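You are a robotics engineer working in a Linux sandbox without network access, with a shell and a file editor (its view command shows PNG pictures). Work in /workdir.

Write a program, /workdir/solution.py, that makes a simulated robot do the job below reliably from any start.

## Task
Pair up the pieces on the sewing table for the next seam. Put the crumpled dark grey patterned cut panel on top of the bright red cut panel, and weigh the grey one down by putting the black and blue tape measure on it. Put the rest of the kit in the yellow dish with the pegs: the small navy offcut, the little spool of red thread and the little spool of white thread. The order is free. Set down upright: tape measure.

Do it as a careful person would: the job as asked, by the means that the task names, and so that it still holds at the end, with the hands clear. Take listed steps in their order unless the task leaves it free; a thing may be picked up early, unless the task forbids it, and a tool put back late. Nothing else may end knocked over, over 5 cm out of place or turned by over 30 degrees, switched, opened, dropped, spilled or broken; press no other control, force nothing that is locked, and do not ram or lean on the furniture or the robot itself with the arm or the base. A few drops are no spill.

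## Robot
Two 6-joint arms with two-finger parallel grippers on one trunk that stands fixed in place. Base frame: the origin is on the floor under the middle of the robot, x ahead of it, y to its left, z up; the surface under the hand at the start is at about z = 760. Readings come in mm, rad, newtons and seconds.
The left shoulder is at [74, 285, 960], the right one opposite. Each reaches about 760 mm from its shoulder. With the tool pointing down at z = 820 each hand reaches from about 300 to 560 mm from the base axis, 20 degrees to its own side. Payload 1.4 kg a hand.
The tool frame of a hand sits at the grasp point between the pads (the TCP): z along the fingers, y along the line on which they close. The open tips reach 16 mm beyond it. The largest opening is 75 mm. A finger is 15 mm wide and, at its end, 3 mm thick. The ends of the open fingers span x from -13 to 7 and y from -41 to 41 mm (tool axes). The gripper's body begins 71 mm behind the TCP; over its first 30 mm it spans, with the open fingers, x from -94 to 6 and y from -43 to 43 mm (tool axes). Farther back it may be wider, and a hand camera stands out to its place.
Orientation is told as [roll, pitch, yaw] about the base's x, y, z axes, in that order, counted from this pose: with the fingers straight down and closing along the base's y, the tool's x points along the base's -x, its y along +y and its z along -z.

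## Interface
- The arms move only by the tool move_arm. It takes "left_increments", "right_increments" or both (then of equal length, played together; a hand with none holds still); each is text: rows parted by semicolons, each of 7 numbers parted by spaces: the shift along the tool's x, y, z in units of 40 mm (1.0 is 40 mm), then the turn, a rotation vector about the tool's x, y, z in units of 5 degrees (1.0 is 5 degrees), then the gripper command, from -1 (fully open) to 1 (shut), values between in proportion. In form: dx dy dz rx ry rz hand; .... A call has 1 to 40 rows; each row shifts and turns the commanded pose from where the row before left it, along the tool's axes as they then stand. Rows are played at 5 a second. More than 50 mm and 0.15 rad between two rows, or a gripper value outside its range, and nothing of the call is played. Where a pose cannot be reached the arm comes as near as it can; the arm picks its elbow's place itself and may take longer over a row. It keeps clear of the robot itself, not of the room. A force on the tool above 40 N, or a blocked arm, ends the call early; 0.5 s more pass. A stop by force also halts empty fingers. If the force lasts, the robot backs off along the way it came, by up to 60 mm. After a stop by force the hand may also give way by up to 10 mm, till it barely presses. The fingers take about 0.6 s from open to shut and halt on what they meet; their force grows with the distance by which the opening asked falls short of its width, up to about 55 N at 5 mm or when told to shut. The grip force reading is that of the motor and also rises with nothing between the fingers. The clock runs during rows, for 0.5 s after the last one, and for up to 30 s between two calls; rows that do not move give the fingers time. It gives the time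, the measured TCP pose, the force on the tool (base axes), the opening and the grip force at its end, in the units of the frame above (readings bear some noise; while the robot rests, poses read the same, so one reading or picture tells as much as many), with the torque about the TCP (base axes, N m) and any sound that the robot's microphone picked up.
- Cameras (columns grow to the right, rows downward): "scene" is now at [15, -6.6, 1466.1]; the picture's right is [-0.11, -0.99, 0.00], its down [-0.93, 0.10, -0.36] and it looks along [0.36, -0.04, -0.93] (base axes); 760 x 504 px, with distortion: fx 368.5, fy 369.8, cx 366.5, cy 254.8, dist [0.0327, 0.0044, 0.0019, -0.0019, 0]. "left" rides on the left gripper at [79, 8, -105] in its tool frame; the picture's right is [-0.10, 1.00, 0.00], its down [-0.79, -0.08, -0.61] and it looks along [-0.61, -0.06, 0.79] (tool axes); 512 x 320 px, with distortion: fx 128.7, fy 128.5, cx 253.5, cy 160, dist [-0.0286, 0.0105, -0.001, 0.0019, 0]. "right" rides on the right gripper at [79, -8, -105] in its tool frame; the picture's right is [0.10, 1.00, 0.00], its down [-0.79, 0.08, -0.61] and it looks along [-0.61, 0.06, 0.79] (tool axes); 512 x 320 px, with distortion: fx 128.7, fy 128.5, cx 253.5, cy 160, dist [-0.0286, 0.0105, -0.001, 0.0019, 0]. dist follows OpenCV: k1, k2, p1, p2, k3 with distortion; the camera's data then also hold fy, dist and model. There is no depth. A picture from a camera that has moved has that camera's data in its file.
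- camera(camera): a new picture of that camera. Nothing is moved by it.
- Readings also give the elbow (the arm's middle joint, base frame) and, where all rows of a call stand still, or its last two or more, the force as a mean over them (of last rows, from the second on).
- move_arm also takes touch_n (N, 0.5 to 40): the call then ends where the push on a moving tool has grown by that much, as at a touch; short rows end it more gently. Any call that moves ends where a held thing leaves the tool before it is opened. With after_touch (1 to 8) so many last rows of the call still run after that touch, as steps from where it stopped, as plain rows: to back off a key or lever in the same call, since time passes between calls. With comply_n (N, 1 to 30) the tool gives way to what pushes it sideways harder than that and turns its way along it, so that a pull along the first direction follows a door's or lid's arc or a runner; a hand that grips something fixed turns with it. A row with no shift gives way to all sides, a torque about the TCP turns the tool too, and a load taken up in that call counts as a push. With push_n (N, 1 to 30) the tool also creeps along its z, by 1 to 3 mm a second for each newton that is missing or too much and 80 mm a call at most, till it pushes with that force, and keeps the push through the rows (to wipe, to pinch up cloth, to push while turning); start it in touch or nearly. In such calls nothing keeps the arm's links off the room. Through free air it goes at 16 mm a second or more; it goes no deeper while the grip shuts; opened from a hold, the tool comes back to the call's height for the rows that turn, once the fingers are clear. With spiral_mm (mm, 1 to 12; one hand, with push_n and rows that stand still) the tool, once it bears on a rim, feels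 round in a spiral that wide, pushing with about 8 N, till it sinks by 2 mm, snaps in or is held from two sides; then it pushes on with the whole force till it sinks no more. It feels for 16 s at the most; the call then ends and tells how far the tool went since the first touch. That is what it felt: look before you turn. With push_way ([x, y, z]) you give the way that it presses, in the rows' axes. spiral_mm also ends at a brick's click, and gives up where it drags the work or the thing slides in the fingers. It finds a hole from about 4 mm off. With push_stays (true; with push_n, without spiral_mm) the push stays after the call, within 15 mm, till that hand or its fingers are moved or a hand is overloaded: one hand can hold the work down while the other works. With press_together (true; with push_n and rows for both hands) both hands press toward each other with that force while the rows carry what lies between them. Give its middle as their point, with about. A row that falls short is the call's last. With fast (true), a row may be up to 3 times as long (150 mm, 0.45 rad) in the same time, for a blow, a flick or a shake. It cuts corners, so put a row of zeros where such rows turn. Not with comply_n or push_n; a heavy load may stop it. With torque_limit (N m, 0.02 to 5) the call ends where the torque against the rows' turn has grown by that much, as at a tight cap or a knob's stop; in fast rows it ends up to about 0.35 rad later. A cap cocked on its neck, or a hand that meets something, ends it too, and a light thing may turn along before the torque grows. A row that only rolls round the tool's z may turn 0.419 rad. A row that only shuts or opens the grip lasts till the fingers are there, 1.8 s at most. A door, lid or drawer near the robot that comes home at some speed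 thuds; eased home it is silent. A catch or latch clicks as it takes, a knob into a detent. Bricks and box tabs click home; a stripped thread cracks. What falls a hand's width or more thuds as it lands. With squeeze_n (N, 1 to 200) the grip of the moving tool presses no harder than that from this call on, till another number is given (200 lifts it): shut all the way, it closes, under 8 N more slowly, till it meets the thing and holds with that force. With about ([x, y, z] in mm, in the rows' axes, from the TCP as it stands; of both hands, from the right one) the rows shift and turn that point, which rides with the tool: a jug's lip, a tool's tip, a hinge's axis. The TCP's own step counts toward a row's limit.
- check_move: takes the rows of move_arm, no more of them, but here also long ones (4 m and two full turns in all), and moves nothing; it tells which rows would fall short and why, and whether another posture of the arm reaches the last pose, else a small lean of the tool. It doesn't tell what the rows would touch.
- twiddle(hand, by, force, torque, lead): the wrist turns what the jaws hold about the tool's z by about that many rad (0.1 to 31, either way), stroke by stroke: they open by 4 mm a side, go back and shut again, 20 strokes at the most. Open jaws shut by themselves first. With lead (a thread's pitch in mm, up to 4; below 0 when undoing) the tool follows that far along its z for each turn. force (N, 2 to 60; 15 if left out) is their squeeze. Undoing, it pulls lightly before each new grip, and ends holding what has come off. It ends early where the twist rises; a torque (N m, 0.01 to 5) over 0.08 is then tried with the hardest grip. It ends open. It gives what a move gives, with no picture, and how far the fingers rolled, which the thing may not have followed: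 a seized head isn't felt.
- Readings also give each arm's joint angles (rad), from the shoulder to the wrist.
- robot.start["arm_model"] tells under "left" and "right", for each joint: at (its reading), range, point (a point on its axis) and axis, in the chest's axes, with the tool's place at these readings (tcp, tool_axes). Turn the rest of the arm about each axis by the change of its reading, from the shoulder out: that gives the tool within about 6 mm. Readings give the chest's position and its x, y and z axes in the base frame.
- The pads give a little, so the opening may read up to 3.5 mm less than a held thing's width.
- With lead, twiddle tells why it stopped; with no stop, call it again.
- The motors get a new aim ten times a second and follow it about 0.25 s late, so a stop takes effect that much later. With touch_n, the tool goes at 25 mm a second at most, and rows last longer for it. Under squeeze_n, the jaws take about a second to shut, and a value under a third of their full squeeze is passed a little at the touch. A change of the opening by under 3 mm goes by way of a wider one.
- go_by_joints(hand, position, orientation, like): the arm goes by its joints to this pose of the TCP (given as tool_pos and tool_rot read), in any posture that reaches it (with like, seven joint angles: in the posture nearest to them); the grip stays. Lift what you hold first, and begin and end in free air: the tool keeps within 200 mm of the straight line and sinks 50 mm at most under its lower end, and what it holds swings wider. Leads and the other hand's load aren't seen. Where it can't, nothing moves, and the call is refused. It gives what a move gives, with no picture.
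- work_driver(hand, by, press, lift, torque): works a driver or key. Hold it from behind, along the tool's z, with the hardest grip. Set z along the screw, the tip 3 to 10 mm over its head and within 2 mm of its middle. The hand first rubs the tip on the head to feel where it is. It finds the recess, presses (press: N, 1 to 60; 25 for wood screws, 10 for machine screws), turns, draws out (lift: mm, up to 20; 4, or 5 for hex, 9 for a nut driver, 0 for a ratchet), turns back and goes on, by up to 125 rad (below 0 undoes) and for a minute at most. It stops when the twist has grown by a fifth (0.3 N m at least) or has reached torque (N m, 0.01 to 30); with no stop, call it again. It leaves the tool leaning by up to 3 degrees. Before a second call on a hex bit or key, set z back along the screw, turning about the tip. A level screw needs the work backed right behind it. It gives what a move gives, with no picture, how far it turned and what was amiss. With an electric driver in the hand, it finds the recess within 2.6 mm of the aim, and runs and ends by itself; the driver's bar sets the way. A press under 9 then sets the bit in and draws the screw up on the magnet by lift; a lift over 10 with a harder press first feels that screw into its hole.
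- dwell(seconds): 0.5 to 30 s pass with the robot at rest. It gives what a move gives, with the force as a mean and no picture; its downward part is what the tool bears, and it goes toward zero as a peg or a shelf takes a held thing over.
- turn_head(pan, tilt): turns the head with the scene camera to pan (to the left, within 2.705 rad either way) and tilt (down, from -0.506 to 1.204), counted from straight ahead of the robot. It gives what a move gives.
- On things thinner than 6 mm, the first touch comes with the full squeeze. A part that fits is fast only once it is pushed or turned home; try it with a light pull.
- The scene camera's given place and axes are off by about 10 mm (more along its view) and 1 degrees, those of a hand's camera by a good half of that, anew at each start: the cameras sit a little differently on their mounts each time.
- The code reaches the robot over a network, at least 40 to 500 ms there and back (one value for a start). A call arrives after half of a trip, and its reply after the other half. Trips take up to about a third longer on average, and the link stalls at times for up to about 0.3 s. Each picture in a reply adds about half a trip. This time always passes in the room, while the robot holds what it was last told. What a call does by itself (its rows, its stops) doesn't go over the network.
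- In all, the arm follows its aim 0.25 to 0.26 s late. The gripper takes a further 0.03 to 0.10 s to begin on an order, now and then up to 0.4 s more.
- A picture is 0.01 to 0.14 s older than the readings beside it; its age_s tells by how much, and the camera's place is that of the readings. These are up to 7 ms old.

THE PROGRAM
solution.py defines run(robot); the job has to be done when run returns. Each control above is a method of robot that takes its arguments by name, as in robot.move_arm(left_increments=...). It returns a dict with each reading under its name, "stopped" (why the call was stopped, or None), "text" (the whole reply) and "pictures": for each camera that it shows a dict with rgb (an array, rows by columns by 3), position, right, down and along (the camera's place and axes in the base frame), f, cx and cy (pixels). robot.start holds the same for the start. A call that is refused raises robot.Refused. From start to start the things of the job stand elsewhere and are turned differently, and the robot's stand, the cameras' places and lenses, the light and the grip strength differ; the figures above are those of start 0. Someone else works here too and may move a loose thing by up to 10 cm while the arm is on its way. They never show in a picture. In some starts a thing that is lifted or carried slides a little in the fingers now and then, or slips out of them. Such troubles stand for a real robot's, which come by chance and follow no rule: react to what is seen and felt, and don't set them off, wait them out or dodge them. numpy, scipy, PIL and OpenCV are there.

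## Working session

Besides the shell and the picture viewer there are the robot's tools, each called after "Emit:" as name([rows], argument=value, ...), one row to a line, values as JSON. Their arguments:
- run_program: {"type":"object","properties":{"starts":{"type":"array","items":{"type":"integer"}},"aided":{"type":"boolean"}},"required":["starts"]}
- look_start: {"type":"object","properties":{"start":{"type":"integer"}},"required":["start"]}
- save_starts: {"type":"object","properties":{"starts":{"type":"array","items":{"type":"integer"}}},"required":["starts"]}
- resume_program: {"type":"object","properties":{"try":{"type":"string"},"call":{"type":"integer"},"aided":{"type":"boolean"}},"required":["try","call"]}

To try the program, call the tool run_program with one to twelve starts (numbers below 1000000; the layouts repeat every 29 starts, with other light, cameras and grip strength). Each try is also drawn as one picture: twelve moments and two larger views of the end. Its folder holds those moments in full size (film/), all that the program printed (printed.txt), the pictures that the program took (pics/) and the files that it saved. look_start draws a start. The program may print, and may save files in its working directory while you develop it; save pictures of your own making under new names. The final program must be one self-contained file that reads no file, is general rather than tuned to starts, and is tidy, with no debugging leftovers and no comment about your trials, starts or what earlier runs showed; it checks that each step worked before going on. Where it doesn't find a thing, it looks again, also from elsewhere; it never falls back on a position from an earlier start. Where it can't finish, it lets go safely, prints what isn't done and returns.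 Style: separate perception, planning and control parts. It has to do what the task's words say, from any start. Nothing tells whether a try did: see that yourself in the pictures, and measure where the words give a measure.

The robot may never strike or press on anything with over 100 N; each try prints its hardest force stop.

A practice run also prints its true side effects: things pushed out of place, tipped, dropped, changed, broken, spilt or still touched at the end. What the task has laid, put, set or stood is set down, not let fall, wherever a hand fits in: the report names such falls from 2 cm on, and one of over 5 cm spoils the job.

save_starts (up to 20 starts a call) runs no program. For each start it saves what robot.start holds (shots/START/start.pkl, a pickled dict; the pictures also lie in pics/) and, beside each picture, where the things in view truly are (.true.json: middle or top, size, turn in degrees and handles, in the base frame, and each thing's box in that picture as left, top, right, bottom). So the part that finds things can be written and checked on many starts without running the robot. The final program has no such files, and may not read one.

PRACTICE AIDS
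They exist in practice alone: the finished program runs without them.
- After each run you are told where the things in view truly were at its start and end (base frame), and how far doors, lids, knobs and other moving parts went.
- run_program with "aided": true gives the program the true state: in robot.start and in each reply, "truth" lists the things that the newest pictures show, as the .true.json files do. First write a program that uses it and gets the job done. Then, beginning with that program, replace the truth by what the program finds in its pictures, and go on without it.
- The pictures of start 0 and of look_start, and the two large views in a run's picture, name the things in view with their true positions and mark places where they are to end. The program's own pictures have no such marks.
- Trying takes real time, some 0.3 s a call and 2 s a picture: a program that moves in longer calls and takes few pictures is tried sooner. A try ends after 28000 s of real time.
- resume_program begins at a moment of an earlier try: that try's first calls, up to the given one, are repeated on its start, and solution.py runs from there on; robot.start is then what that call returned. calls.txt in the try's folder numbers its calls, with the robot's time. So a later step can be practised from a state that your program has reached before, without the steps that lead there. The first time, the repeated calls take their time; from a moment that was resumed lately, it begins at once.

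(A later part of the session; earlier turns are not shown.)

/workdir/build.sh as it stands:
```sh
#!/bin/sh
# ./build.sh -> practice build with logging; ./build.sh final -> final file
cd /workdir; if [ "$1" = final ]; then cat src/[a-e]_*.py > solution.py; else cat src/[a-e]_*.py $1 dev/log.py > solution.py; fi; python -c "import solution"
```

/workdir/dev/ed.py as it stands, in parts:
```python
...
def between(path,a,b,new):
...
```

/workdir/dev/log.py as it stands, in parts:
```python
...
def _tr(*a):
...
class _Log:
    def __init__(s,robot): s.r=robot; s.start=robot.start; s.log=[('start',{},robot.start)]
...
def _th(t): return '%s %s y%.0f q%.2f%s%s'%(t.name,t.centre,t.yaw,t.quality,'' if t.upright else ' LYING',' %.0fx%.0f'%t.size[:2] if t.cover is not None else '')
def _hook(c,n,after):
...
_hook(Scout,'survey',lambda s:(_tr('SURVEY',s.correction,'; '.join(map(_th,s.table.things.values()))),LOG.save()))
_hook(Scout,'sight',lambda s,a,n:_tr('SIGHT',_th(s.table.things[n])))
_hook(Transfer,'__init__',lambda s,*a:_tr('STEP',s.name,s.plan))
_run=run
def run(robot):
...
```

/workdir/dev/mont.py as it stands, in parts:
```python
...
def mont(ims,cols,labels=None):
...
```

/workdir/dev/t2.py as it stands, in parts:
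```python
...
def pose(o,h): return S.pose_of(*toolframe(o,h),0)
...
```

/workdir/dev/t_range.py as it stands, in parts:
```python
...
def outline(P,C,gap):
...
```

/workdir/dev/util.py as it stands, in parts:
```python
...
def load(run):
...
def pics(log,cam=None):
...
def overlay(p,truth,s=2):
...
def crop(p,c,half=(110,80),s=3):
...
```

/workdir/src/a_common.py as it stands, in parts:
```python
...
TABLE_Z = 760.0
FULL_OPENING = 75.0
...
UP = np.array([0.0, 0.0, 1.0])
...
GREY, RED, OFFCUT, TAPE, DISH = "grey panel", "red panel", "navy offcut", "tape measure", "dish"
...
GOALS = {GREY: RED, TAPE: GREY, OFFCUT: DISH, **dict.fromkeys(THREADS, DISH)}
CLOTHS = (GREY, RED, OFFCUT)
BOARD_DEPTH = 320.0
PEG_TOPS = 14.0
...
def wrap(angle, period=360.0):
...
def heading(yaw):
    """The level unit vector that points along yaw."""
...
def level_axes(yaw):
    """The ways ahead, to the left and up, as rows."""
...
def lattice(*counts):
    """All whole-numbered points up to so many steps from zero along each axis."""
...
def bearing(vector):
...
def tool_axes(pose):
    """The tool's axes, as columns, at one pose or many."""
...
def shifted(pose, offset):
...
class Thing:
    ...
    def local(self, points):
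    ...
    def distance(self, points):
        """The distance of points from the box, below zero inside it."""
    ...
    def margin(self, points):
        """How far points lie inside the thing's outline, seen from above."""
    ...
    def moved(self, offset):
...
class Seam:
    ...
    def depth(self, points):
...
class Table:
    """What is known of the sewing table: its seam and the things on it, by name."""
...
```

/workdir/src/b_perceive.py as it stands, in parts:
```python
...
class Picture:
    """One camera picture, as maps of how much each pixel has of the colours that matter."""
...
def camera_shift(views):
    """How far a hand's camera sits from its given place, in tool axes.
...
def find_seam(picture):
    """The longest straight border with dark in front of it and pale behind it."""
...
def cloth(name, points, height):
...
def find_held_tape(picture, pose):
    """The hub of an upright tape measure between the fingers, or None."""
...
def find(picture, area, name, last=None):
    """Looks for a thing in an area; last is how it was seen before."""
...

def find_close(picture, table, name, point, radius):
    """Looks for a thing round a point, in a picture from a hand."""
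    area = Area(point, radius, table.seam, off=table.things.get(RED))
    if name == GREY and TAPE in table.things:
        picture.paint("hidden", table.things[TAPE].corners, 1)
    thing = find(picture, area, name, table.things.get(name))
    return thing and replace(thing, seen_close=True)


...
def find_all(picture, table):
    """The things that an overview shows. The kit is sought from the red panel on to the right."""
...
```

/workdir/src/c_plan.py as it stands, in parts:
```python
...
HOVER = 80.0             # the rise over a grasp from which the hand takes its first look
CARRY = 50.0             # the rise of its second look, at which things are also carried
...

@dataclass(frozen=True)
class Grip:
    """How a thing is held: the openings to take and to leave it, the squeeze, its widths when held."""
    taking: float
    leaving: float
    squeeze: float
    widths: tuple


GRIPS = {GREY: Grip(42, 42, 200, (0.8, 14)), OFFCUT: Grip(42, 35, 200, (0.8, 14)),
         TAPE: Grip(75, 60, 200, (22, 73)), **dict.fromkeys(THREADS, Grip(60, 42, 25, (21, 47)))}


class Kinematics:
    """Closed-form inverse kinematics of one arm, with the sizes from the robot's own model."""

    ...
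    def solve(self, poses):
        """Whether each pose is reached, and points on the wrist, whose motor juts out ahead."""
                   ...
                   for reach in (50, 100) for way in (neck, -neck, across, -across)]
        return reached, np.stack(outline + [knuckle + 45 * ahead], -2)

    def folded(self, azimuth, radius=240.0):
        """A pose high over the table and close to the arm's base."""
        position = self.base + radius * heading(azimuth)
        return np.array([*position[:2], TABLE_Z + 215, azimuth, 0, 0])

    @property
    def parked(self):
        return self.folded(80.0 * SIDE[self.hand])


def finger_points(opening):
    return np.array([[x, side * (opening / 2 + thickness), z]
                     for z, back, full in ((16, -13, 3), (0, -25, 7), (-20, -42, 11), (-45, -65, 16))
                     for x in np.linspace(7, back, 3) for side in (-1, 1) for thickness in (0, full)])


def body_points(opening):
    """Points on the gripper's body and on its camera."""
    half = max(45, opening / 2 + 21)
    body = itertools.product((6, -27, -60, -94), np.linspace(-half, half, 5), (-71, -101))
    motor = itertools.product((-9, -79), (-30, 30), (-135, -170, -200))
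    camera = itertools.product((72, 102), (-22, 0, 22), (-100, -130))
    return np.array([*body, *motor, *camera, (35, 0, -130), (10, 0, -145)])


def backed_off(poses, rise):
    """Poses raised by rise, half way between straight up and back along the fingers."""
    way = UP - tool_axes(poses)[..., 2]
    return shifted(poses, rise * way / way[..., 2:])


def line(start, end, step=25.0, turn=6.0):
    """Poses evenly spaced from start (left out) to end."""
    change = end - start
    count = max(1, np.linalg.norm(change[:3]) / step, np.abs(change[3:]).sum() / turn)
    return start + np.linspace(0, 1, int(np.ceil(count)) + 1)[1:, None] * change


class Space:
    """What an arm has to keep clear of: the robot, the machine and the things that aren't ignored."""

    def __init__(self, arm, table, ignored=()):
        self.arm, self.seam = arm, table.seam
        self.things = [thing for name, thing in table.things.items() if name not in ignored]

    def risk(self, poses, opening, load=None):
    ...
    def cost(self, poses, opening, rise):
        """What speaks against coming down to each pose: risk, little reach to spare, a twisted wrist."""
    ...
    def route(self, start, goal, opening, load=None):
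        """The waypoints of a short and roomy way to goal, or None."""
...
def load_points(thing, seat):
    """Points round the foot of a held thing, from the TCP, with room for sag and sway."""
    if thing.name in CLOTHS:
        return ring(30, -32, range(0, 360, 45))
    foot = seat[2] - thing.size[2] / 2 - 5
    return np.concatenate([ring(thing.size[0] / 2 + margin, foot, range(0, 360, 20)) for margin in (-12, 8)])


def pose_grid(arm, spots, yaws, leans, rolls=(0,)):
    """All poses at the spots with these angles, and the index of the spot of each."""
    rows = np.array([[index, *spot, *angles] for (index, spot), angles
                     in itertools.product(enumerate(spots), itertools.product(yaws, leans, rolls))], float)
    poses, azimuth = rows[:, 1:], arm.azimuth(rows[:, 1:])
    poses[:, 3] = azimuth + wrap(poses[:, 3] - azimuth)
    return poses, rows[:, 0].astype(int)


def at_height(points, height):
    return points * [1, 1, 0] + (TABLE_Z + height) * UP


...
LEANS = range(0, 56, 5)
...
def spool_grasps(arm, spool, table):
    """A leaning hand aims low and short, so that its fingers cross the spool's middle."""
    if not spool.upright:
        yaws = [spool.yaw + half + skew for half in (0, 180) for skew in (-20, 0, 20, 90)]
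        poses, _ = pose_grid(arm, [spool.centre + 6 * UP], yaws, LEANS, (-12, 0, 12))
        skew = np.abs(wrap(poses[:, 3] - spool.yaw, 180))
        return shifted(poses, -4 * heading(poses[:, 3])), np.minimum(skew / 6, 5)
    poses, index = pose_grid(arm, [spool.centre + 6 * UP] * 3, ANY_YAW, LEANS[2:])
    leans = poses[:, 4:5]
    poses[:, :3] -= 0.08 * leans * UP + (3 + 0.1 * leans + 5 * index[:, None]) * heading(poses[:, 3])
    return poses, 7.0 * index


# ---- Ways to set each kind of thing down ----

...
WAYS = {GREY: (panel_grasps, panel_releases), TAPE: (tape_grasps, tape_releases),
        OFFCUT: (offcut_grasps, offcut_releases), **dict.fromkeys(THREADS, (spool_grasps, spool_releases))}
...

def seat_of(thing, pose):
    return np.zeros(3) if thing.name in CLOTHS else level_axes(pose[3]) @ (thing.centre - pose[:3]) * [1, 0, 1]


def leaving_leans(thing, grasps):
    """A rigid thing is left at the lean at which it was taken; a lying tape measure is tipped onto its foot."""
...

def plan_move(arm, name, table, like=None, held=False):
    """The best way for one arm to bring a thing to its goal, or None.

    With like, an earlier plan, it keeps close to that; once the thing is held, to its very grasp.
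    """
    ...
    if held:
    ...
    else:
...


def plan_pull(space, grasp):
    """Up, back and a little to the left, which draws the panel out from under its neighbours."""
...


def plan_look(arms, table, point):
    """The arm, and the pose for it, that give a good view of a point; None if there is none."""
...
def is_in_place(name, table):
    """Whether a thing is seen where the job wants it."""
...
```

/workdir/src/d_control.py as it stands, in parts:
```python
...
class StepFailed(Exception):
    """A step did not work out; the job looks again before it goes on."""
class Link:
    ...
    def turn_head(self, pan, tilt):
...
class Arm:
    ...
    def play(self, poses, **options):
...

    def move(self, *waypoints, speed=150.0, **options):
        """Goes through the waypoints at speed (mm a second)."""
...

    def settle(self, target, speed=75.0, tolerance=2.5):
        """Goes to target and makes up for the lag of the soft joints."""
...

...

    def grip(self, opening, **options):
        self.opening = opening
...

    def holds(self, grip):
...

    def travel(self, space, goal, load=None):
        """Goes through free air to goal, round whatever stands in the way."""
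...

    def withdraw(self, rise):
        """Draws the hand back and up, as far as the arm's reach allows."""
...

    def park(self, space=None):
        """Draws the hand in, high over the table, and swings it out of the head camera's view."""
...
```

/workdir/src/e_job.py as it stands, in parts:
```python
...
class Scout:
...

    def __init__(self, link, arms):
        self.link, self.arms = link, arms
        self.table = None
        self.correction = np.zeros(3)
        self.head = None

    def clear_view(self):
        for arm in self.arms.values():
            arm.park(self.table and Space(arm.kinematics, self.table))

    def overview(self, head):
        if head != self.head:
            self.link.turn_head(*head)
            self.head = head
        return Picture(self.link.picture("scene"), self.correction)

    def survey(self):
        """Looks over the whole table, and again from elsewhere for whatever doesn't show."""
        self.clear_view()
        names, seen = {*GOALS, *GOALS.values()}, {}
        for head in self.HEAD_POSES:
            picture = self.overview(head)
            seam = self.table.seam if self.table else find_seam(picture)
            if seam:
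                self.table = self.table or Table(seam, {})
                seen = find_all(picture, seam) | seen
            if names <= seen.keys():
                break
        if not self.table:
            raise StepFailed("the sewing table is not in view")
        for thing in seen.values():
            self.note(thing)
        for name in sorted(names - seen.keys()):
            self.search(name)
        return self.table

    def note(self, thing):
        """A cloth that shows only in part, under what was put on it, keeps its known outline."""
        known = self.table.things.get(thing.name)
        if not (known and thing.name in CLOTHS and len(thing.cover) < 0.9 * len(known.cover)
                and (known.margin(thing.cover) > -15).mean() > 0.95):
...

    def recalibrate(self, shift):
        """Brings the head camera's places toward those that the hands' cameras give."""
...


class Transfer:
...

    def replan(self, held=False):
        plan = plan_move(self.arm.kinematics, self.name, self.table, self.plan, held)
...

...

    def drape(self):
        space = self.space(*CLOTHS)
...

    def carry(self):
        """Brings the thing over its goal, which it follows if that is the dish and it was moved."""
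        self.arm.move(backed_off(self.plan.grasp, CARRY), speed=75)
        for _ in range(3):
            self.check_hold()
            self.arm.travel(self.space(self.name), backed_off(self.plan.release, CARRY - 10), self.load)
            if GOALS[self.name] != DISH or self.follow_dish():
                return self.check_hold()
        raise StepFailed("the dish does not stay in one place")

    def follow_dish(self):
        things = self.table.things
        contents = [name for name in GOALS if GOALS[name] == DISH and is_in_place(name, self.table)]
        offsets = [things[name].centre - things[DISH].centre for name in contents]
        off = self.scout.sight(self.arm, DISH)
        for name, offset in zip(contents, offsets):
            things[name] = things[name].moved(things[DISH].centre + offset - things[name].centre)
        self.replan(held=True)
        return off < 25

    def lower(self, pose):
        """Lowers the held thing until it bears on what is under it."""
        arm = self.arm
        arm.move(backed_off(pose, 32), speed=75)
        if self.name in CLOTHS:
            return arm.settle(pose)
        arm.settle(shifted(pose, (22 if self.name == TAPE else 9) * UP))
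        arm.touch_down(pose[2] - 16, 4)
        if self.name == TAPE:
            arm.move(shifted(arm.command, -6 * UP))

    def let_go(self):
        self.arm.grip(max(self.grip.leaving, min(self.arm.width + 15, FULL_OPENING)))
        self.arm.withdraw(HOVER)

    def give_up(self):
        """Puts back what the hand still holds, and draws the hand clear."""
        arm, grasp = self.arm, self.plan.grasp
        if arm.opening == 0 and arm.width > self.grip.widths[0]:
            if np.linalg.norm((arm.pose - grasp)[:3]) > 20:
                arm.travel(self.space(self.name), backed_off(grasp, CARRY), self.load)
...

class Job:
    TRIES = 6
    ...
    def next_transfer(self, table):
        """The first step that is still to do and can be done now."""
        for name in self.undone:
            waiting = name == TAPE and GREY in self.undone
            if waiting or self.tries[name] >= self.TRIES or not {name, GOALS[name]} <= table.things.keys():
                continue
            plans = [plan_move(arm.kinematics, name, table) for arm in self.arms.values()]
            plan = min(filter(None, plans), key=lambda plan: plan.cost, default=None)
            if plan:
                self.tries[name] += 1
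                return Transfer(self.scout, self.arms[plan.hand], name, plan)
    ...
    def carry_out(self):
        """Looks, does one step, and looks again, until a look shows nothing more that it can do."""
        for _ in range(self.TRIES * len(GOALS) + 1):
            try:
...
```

```bash
cd /workdir && python - <<'E'
from dev.ed import *
between(C,'    poses, index = pose_grid(arm, [spool.centre + 6 * UP] * 3','# ---- Ways to set each','''    yaws = arm.azimuth(spool.centre) + np.arange(-120, 121, 10)
    poses, index = pose_grid(arm, [spool.centre + 6 * UP] * 3, yaws, LEANS[2:])
    short = 3 + 0.1 * poses[:, 4] + 4 * index
    return shifted(poses, -short[:, None] * heading(poses[:, 3])), 6.0 * index


''')
sub(C,'A leaning hand aims low and short, so that','The hand aims short, the more the more it leans, so that')
sub(C,'''    foot = seat[2] - thing.size[2] / 2 - 5
''','''    foot = seat[2] - max(thing.size[1:]) / 2 - 5
''')
between(C,'@dataclass\nclass Plan','def seat_of','''@dataclass
class Plan:
    """One hand's poses to take and to leave a thing.

    seat is the thing's centre in the hand's level axes; stop is a place on the way, if it goes only there.
    """
    hand: str
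    grasp: np.ndarray
    release: np.ndarray
    seat: np.ndarray
    cost: float
    stop: Thing = None


''')
between(C,'def plan_move','def plan_pull','''def carried_along(arm, grasps, thing, stop):
    """Where each grasp ends up when the thing is brought to stop."""
    poses = grasps + np.array([0, 0, 0, stop.yaw - thing.yaw, 0, 0])
    poses[:, :3] = stop.centre + thing.local(grasps[:, :3]) @ level_axes(stop.yaw)
    return unwound(arm, poses)


def plan_move(arm, name, table, stop=None, like=None, held=False):
    """The best way for one arm to bring a thing to its goal, or to a stop on the way; or None.

    With like, an earlier plan, it keeps close to that; once the thing is held, to its very grasp.
    """
    thing, grip = table.things[name], GRIPS[name]
    find_grasps, find_releases = WAYS[name]
    space = Space(arm, table, (name, *CLOTHS))
    if held:
        grasps, grasp_costs = like.grasp[None], np.zeros(1)
    else:
        grasps, grasp_costs = find_grasps(arm, thing, table)
        grasp_costs = grasp_costs + space.cost(grasps, grip.taking, HOVER)
        grasps, grasp_costs = grasps[np.isfinite(grasp_costs)], grasp_costs[np.isfinite(grasp_costs)]
        if not len(grasps):
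            return None
    seat = like.seat if held else seat_of(thing, grasps[grasp_costs.argmin()])
    if stop:
        releases = carried_along(arm, grasps, thing, stop)
        release_costs, matching = 0.0, np.eye(len(grasps), dtype=bool)
    else:
        releases, release_costs = find_releases(arm, thing, table)
        releases = shifted(releases, -seat @ level_axes(releases[:, 3]))
        matching = (leaving_leans(thing, grasps)[:, None] == releases[:, 4]) | (name in CLOTHS)
        wanted = matching.any(0)
        releases, release_costs, matching = releases[wanted], release_costs[wanted], matching[:, wanted]
        space = Space(arm, table, (name, GOALS[name], *CLOTHS))
        if not len(releases):
            return None
    release_costs = release_costs + space.cost(releases, grip.leaving, HOVER)
    if like:
        grasp_costs += np.abs(grasps - like.grasp)[:, 3:].sum(1) / 4
        release_costs += np.abs(releases - like.release).sum(1) / 40
    costs = np.where(matching, grasp_costs[:, None] + release_costs, np.inf)
    i, j = np.unravel_index(costs.argmin(), costs.shape)
    return Plan(arm.hand, grasps[i], releases[j], seat, costs[i, j], stop) if np.isfinite(costs[i, j]) else None


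def best_plan(arms, name, table, stop=None):
    plans = [plan_move(arm, name, table, stop) for arm in arms]
    return min(filter(None, plans), key=lambda plan: plan.cost, default=None)


def plan_detour(arms, name, table):
    """A move to a free place from which one of the hands can bring the thing on to its goal; or None."""
    thing = table.things[name]
    middle = at_height((thing.centre + table.things[GOALS[name]].centre) / 2, thing.size[2] / 2)
    spots = middle + 50 * lattice(3, 4, 0) @ level_axes(bearing(table.seam.normal))
    room = np.min([other.distance(spots) for other in table.things.values() if other is not thing], 0)
    on_board = np.abs(table.seam.depth(spots) + BOARD_DEPTH / 2) < BOARD_DEPTH / 2 - 45
    if RED in table.things:
        on_board &= (spots - table.things[RED].centre) @ np.cross(table.seam.normal, UP) > 0
    spots = sorted(spots[on_board & (room > 50)], key=lambda spot: np.linalg.norm(spot - middle))
    for spot, turn in itertools.product(spots[:4], (0, 45, -45, 90, -90, 135, -135)):
        stop = replace(thing, centre=spot, yaw=thing.yaw + turn)
        plan = best_plan(arms, name, table, stop)
        onward = (Table(table.seam, table.things | {name: replace(stop, yaw=stop.yaw + miss)}) for miss in (-15, 15))
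        if plan and all(best_plan(arms, name, later) for later in onward):
            return plan
    return None


''')
between(C,'def pose_grid','def at_height','''def unwound(arm, poses):
    """The poses with their yaws brought within half a turn of the arm's own way."""
    azimuth = arm.azimuth(poses)
    return np.column_stack([poses[:, :3], azimuth + wrap(poses[:, 3] - azimuth), poses[:, 4:]])


def pose_grid(arm, spots, yaws, leans, rolls=(0,)):
    """All poses at the spots with these angles, and the index of the spot of each."""
    rows = np.array([[index, *spot, *angles] for (index, spot), angles
                     in itertools.product(enumerate(spots), itertools.product(yaws, leans, rolls))], float)
    return unwound(arm, rows[:, 1:]), rows[:, 0].astype(int)


''')
between(D,'    def settle(','    def grip(','''    def settle(self, target, level=False):
        """Goes to target and makes up for the lag of the soft joints; with level, not for that in height."""
        self.move(target, speed=75)
        for _ in range(2):
            miss = (target - self.pose)[:3] * [1, 1, not level]
            aim = shifted(self.command, 0.9 * miss)
            if not (2.5 < np.linalg.norm(miss) < 25 and self.kinematics.solve(aim)[0]):
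                break
            self.move(aim, speed=75)

    def touch_down(self, lowest, step, press):
        """Lowers the hand in steps, till it stops following and its command lies press under it."""
        while self.pose[2] > lowest and self.pose[2] - self.command[2] < press + 12:
            height = self.pose[2]
            self.move(shifted(self.command, -step * UP))
            if height - self.pose[2] < 0.4 * step and self.pose[2] - self.command[2] > press:
                break

''')
between(D,'    def travel(','    def withdraw(','''    def travel(self, space, goal, load=None, share=1.0):
        """Goes through free air to goal, or a share of the way, round whatever stands there."""
        waypoints = space.route(self.command, goal, max(self.opening, self.width), load)
        if waypoints is None:
            raise StepFailed(f"the {self.hand} arm has no free way")
        poses = self.path(waypoints, 200 if load is None else 120)
        self.play(poses[:max(round(share * len(poses)), 1)])
        lag = np.abs(self.pose - self.command)
        if lag[:3].max() > 25 or lag[3:].max() > 6:
            self.command = self.pose
            raise StepFailed(f"the {self.hand} arm did not get there")

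''')
between(D,'    def move(self, *way','    def settle(','''    def path(self, waypoints, speed):
        """One pose for each row of a way through the waypoints at speed (mm a second)."""
        corners = [self.command, *waypoints]
        return np.concatenate([line(a, b, speed / 5, 7.5) for a, b in zip(corners, corners[1:])])

    def move(self, *waypoints, speed=150.0):
        self.play(self.path(waypoints, speed))

''')
between(E,'    def __init__(self, link, arms)','    def recalibrate','''    def __init__(self, link, arms):
        self.link, self.arms = link, arms
        self.table = None
        self.correction = np.zeros(3)
        self.head = None
        self.first_views = {hand: (Picture(link.readings["pictures"][hand]), arms[hand].pose) for hand in arms}
        self.camera_shifts = {}

    def clear_view(self):
        """Parks both arms; the first time, each hand's camera also finds its own place."""
        for hand, arm in self.arms.items():
            arm.park(self.table and Space(arm.kinematics, self.table))
            if hand not in self.camera_shifts:
                views = [self.first_views[hand], (Picture(self.link.picture(hand)), arm.pose)]
                self.camera_shifts[hand] = camera_shift(views)

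    def overview(self, head):
        if head != self.head:
            self.link.turn_head(*head)
            self.head = head
        return Picture(self.link.picture("scene"), self.correction)

    def close_up(self, arm):
        return Picture(self.link.picture(arm.hand), tool_axes(arm.pose) @ self.camera_shifts[arm.hand])

    def survey(self):
        """Looks over the whole table, and again from elsewhere for whatever doesn't show.

        An offcut that was seen in the dish may be hidden under the spools.
        """
        self.clear_view()
        names, seen = {*GOALS, *GOALS.values()}, {}
        if self.table and is_in_place(OFFCUT, self.table):
            names.remove(OFFCUT)
        for head in self.HEAD_POSES:
            picture = self.overview(head)
            seam = self.table.seam if self.table else find_seam(picture)
            if seam:
                self.table = self.table or Table(seam, {})
                seen = find_all(picture, self.table) | seen
            if names <= seen.keys():
                break
        if not self.table:
            raise StepFailed("the sewing table is not in view")
        for thing in sorted(seen.values(), key=lambda thing: thing.name != DISH):
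            self.note(thing)
        for name in sorted(names - seen.keys()):
            self.search(name)
        return self.table

    def note(self, thing):
        """What lies in the dish goes with it; a cloth that the head sees only in part keeps its outline."""
        things = self.table.things
        known = things.get(thing.name)
        for name in GOALS:
            if GOALS[name] == thing.name == DISH and is_in_place(name, self.table):
                things[name] = things[name].moved(thing.centre - known.centre)
        partial = (known and thing.name in CLOTHS and not thing.seen_close
                   and len(thing.cover) < 0.9 * len(known.cover) and (known.margin(thing.cover) > -15).mean() > 0.95)
        if not partial:
            things[thing.name] = thing

    def inspect(self, name, point, last):
        """Looks for a thing round a point with a hand's camera."""
        view = plan_look([arm.kinematics for arm in self.arms.values()], self.table, point)
        if view is None:
            return None
        arm = self.arms[view[0]]
        arm.opening = FULL_OPENING
        arm.travel(Space(arm.kinematics, self.table), view[1])
        thing = find_close(self.close_up(arm), self.table, name, point, 200, last)
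        if thing:
            self.note(thing)
        self.clear_view()
        return thing

    def search(self, name):
        """Tries a thing's last place, and then the whole board, from close up."""
        things, seam = self.table.things, self.table.seam
        last = things.pop(name, None)
        if last and self.inspect(name, last.centre, last):
            return
        goal = things.get(GOALS.get(name))
        board = [seam.normal * (seam.offset - 130) + along * np.cross(UP, seam.normal)
                 for along in range(-500, 501, 250)]
        for point in ([goal.centre] if goal else []) + board:
            if self.inspect(name, point, None):
                return

    def sight(self, arm, name):
        """Finds a thing from the hand over it, as far round its last place as it may have been moved."""
        known = self.table.things[name]
        radius = 135 + (known.size[0] / 2 if name in CLOTHS else 0)
        thing = find_close(self.close_up(arm), self.table, name, known.centre, radius, known)
        if thing is None:
            raise StepFailed(f"the {name} does not show from the {arm.hand} hand")
        shift = (thing.centre - known.centre) * [1, 1, 0]
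        turn = wrap(thing.yaw - known.yaw, 180) if name == TAPE else 0
        if np.linalg.norm(shift) < self.SAME_PLACE and abs(turn) < 25 and thing.upright == known.upright:
            thing.yaw -= 0.5 * turn
            if not known.seen_close and name != GREY and np.allclose(thing.size, known.size, rtol=0.15):
                self.recalibrate(shift)
        self.note(thing)

''')
between(E,'    def replan(','    def drape(','''    @property
    def thing(self):
        return self.table.things[self.name]

    def replan(self, held=False):
        plan = plan_move(self.arm.kinematics, self.name, self.table, self.plan.stop, self.plan, held)
        if plan is None:
            raise StepFailed(f"the {self.arm.hand} arm has no safe way to move the {self.name}")
        self.plan = plan

    def check_hold(self):
        if not self.arm.holds(self.grip):
            raise StepFailed(f"the {self.name} is not between the fingers")

    def carry_out(self):
        try:
            self.home_in()
            self.take()
            if self.name == GREY:
                self.drape()
            else:
                self.carry()
                self.lower(self.plan.release)
            self.let_go()
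        except StepFailed:
            self.give_up()
            raise
        finally:
            if self.load is not None and self.name in CLOTHS:
                del self.table.things[self.name]

    def view_goal(self):
        """Shows the panel that is to be covered to the hand that will cover it."""
        view = plan_look([self.arm.kinematics], self.table, self.table.things[GOALS[self.name]].centre)
        if view:
            self.arm.travel(self.space(), view[1])
            self.scout.sight(self.arm, GOALS[self.name])
            self.replan()

    def home_in(self):
        """Comes down over the thing in two stages; at each it looks and corrects till it is in line."""
        self.arm.opening = self.grip.taking
        if GOALS[self.name] in CLOTHS and not self.plan.stop:
            self.view_goal()
        rise = HOVER
        for _ in range(7):
            aim = self.plan.grasp
            self.arm.travel(self.space(), backed_off(aim, rise))
            self.scout.sight(self.arm, self.name)
            self.replan()
            off = np.linalg.norm(self.plan.grasp - aim)
            if rise == CARRY and off < (20 if self.name in CLOTHS else 12):
                return
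            rise = CARRY if off < 30 else HOVER
        raise StepFailed(f"the {self.name} does not stay in one place")

    def take(self):
        arm, grasp = self.arm, self.plan.grasp
        arm.move(backed_off(grasp, CARRY - 5), speed=75)
        if self.name in CLOTHS:
            arm.settle(shifted(grasp, 10 * UP))
            arm.touch_down(grasp[2] - 14, step=5, press=4)
            arm.move(shifted(arm.command, -8 * UP))
        else:
            if not self.thing.upright:
                arm.settle(backed_off(grasp, 35))
            arm.settle(grasp)
        self.note_seat(self.thing)
        arm.grip(0, squeeze_n=self.grip.squeeze)
        self.check_hold()

    def note_seat(self, thing):
        self.plan.seat = seat_of(thing, self.arm.pose)
        self.load = load_points(thing, self.plan.seat)

''')
between(E,'    def carry(self)','class Job','''    def carry(self):
        """Brings the thing over its goal, low over the table."""
        self.arm.move(backed_off(self.plan.grasp, CARRY), speed=75)
        if self.name == TAPE and self.thing.upright:
            self.carry_tape()
        elif GOALS[self.name] == DISH and not self.plan.stop:
            self.carry_to_dish()
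        else:
            self.approach()

    def approach(self, share=1.0):
        self.check_hold()
        above = shifted(self.plan.release, 38 * UP) if self.name == TAPE else backed_off(self.plan.release, 32)
        self.arm.travel(self.space(self.name, GOALS[self.name] * (self.name == TAPE)), above, self.load, share)
        self.check_hold()

    def carry_tape(self):
        """Watches how the tape measure sits in the fingers, so that it is not dragged into the cloth."""
        if self.tape_slide() > 15:
            raise StepFailed(f"the {TAPE} slid in the fingers")
        for share in (0.5, 1.0):
            self.approach(share)
            slide = self.tape_slide()
            if slide > 6:
                self.arm.move(shifted(self.arm.command, slide * UP), speed=75)
            self.replan(held=True)

    def tape_slide(self):
        """How far the tape measure has sunk in the fingers since the last look."""
        self.check_hold()
        hub, before = find_held_tape(self.scout.close_up(self.arm), self.arm.pose), self.plan.seat[2]
        if hub is not None:
            self.note_seat(replace(self.thing, centre=hub))
        return before - self.plan.seat[2]

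    def carry_to_dish(self):
        """Looks at the dish from over it, and follows it if it was moved."""
        for _ in range(3):
            self.approach()
            before = self.table.things[DISH].centre
            self.scout.sight(self.arm, DISH)
            self.replan(held=True)
            if np.linalg.norm(self.table.things[DISH].centre - before) < 25:
                return self.approach()
        raise StepFailed("the dish does not stay in one place")

    def lower(self, pose):
        """Lowers the held thing until it bears on what is under it; the tape measure flattens the folds."""
        arm = self.arm
        if self.name in CLOTHS:
            return arm.settle(pose)
        rise, step, press = (30, 6, 9) if self.name == TAPE else (10, 4, 5)
        arm.settle(shifted(pose, rise * UP), level=True)
        arm.touch_down(pose[2] - 22, step, press)
        self.check_hold()
        centre = arm.pose[:3] + self.plan.seat @ level_axes(pose[3])
        dish = self.table.things.get(DISH)
        floor = PEG_TOPS if dish and dish.margin(centre) > 0 else 0.0
        self.table.things[self.name] = replace(self.thing, centre=centre, floor=floor)

    def let_go(self):
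        self.arm.grip(max(self.grip.leaving, min(self.arm.width + 15, FULL_OPENING)))
        self.arm.withdraw(HOVER)

    def give_up(self):
        """Puts back what the hand still holds, and draws the hand clear."""
        arm, grasp = self.arm, self.plan.grasp
        if arm.opening == 0 and arm.width > self.grip.widths[0]:
            if np.linalg.norm((arm.pose - grasp)[:3]) > 20:
                sunk = 10 if self.name in CLOTHS else seat_of(self.thing, grasp)[2] - self.plan.seat[2]
                place = shifted(grasp, sunk * UP)
                arm.travel(self.space(self.name), backed_off(place, 32), self.load)
                self.lower(place)
            self.let_go()
        else:
            arm.withdraw(max(TABLE_Z + 115 - arm.command[2], 10))
            arm.grip(self.grip.taking)


''')
sub(E,'''        self.arm.travel(self.space(self.name, GOALS[self.name] * (self.name == TAPE)), above, self.load, share)
''','''        self.arm.travel(self.space(self.name, *CLOTHS), above, self.load, share)
''')
between(E,'            plans = [plan_move','                self.tries[name] += 1','''            arms = [arm.kinematics for arm in self.arms.values()]
            plan = best_plan(arms, name, table) or (name not in CLOTHS and plan_detour(arms, name, table))
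            if plan:
''')
between(E,'        for _ in range(self.TRIES * len','        for name in self.undone:\n            print','''        failed_looks = 0
        while failed_looks < 3:
            try:
                failed_looks += 1
                table = self.scout.survey()
                failed_looks = 0
                self.undone = [name for name in GOALS if not is_in_place(name, table)]
                transfer = self.next_transfer(table)
                if transfer is None:
                    break
                transfer.carry_out()
            except StepFailed as failure:
                print(f"Looking again: {failure}")
''')
sub(B,'def find_close(picture, table, name, point, radius):','def find_close(picture, table, name, point, radius, last):')
sub(B,'find(picture, area, name, table.things.get(name))','find(picture, area, name, last)')
s=open('dev/log.py').read()
s=s.replace("_run=run","_hook(Transfer,'note_seat',lambda s,*a:_tr('SEAT',s.plan.seat))\n_run=run").replace("_tr('STEP',s.name,s.plan)","_tr('STEP',s.name,'Plan',s.plan.hand[0],s.plan.grasp.round(),s.plan.release.round(),'c%.0f'%s.plan.cost,'STOP' if s.plan.stop else '')").replace("_tr('SIGHT',_th(s.table.things[n]))","_tr('SIGHT',_th(s.table.things[n]))")
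s=s.replace("_run=run","_print=print\ndef print(*a,**k):\n    _print(*a,**k)\n    if not k: _tr('TEXT >>',*a)\n_run=run")
open('dev/log.py','w').write(s)
E
./build.sh && python -m dev.t_plan 17 21 0
cat > dev/t3.py <<'E'
# replay all head-camera surveys of logged runs; print only disagreements with truth
from dev.t2 import *
from dataclasses import replace
from multiprocessing import Pool
def one(r):
    L=load(r);T=None;out=[];n=0;t0=time.time();sp=None;last={}
    for i,c,p,t,o in pics(L,['scene']):
        P=S.Picture(p);T=T or S.Table(S.find_seam(P),{});F=S.find_all(P,T);n+=1
        for k,nm in ((S.TAPE,'tape measure'),(S.DISH,'peg dish'),(S.GREY,'grey cut panel'),(S.RED,'red cut panel'),(S.OFFCUT,'navy offcut')):
            if tru(t,nm): last[k]=tru(t,nm)[0]
        if len(tru(t,'thread spool'))==2: last.update(zip(S.THREADS,tru(t,'thread spool')))
        off=F[S.DISH].centre-last[S.DISH]['centre'] if S.DISH in F else 0
        for k,x in last.items():
            if k not in F:
                if k!=S.OFFCUT or x['centre'][2]<768: out.append('%d no %s'%(i,k[:7]))
            else:
                e=(F[k].centre-x['centre']-off)[:2]
                if np.linalg.norm(e)>(40 if k in(S.RED,S.GREY) else 18) or F[k].upright!=(x.get('tilt',0)<45): out.append('%d %s %s q%.2f %s'%(i,k[:7],e.round(),F[k].quality,'U' if F[k].upright else 'L'))
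        if S.RED in T.things: F.pop(S.RED,0)
        T.things.update(F)
    return '%s n=%d %.0fs: '%(r[5:],n,(time.time()-t0)/n)+'; '.join(out[:14])
if __name__=='__main__':
    cv2.setNumThreads(1)
    for l in Pool(2).imap(one,sorted(glob.glob('runs/'+sys.argv[1]))): print(l)
E
OMP_NUM_THREADS=1 OPENBLAS_NUM_THREADS=1 timeout 500 python -m dev.t3 '011*'
```

```text
17 | l 60,15,0>-90 c6  z776 [244.3 257. ]| l -76,10,0>-74 c7  z844 [244.3 257. ]| r 44,10,0>44 c4  z846 | r 42,30,0>30 c4  z849 | r 14,30,0>29 c5  z849 4
21 | l 30,15,0>-90 c10  z776 [231.4 292. ]| l -33,10,0>-89 c5  z844 [231.4 292. ]| r 45,10,0>44 c4  z846 | l -24,40,0>-30 c5  z849 | r 27,50,0>29 c18  z849 4
0  | l 0,40,0>-60 c6  z776 | r 39,15,0>60 c4  z844 | r 90,0,0>0 c2  z846 | r 12,20,0>-60 c3  z849 | r -16,10,0>-60 c5  z869 4
011_start10 n=10 5s: 
011_start13 n=12 5s: 
011_start22 n=10 5s: 
011_start25 n=11 5s: 
011_start5 n=6 6s: 
011_start9 n=6 6s: 
```

```bash
cd /workdir && OMP_NUM_THREADS=1 OPENBLAS_NUM_THREADS=1 timeout 570 python -m dev.t3 '010*'
```

```text
010_start17 n=16 6s: 4 red pan [ 42. -26.] q1.00 U; 26 red pan [ 52. -46.] q1.00 U; 32 red pan [ 53. -46.] q1.00 U; 38 red pan [ 53. -46.] q1.00 U; 44 red pan [ 52. -46.] q1.00 U; 50 no tape me; 50 red pan [ 53. -46.] q1.00 U; 56 red pan [ 52. -46.] q1.00 U; 82 no grey pa; 82 red pan [ 54. -47.] q1.00 U; 103 no grey pa; 103 red pan [ 54. -46.] q1.00 U; 113 no grey pa; 113 red pan [ 54. -46.] q1.00 U
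010_start21 n=46 6s: 4 red pan [ 47. -21.] q1.00 U; 24 no red pan; 26 no red pan; 28 no red pan; 44 no red pan; 46 no red pan; 48 no red pan; 62 no red pan; 64 no red pan; 66 no red pan; 76 no red pan; 78 no red pan; 80 no red pan; 92 no red pan
010_start7 n=10 6s: 97 white s [-77. 188.] q0.65 L
```

```bash
cd /workdir && rm -f view/a.png; python -m dev.rep 010_start7 'STEP|SIGHT|TEXT' 84 102; python - <<'E'
from dev.t2 import *
ims=[];lab=[]
def get(r,i): return [q for q in pics(load('runs/'+r)) if q[0]==i][0]
i,c,p,t,o=get('010_start7',97);P=S.Picture(p);T=S.Table(S.find_seam(P),{});F=S.find_all(P,T)
print({k:(v.centre.round().tolist(),round(v.quality,2)) for k,v in F.items()},[x['centre'] for x in tru(t,'thread spool')])
ims.append(crop(p,F['dish'].centre,(100,70),3))
i,c,p,t,o=get('010_start17',50);ims.append(crop(p,tru(t,'tape measure')[0]['centre'],(50,35),6))
i,c,p,t,o=get('010_start17',82);ims.append(crop(p,tru(t,'tape measure')[0]['centre'],(100,70),3))
i,c,p,t,o=get('010_start21',24);ims.append(crop(p,(230,290,770),(100,70),3))
for r,i in(('010_start17',6),('010_start21',30)):
    i,c,p,t,o=get(r,i);ims.append(cv2.resize(overlay(p,t,2)[:420,212:812],(600,420)))
cv2.imwrite('view/a.png',mont(ims,3))
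E
```

```text
== runs/010_start7
93 TRUE redS [326, -424, 796] tilt 1 yaw 46.0
97 STEP white spool Plan(hand='right', grasp=([ 401, -630, 788, -45, 10, 0 ]), release=([ 340, -462, 801, -60, 10, 0 ]), cost=(9.11))
99 SIGHT white spool [ 408 -634 781] y0 q1.14
101 SIGHT white spool [ 410 -635 781] y0 q1.14
{'red panel': ([330.0, 88.0, 777.0], 1.0), 'dish': ([330.0, -418.0, 772.0], np.float64(0.85)), 'tape measure': ([336.0, 120.0, 792.0], np.float64(0.58)), 'red spool': ([325.0, -401.0, 796.0], np.float64(1.14)), 'white spool': ([324.0, -422.0, 788.0], np.float64(0.65)), 'grey panel': ([338.0, 103.0, 773.0], 1.0)} [[326.0, -424.0, 796.0], [407.0, -636.0, 781.0]]
```

```bash
cd /workdir && wc -l src/* && cat build.sh && ls
```

```text
  164 src/a_common.py
  497 src/b_perceive.py
  457 src/c_plan.py
  146 src/d_control.py
  341 src/e_job.py
 1605 total
#!/bin/sh
# ./build.sh -> practice build with logging; ./build.sh final -> final file
cd /workdir; if [ "$1" = final ]; then cat src/[a-e]_*.py > solution.py; else cat src/[a-e]_*.py $1 dev/log.py > solution.py; fi; python -c "import solution"
build.sh
dev
old
pics
runs
shots
solution.py
src
start0
view
```

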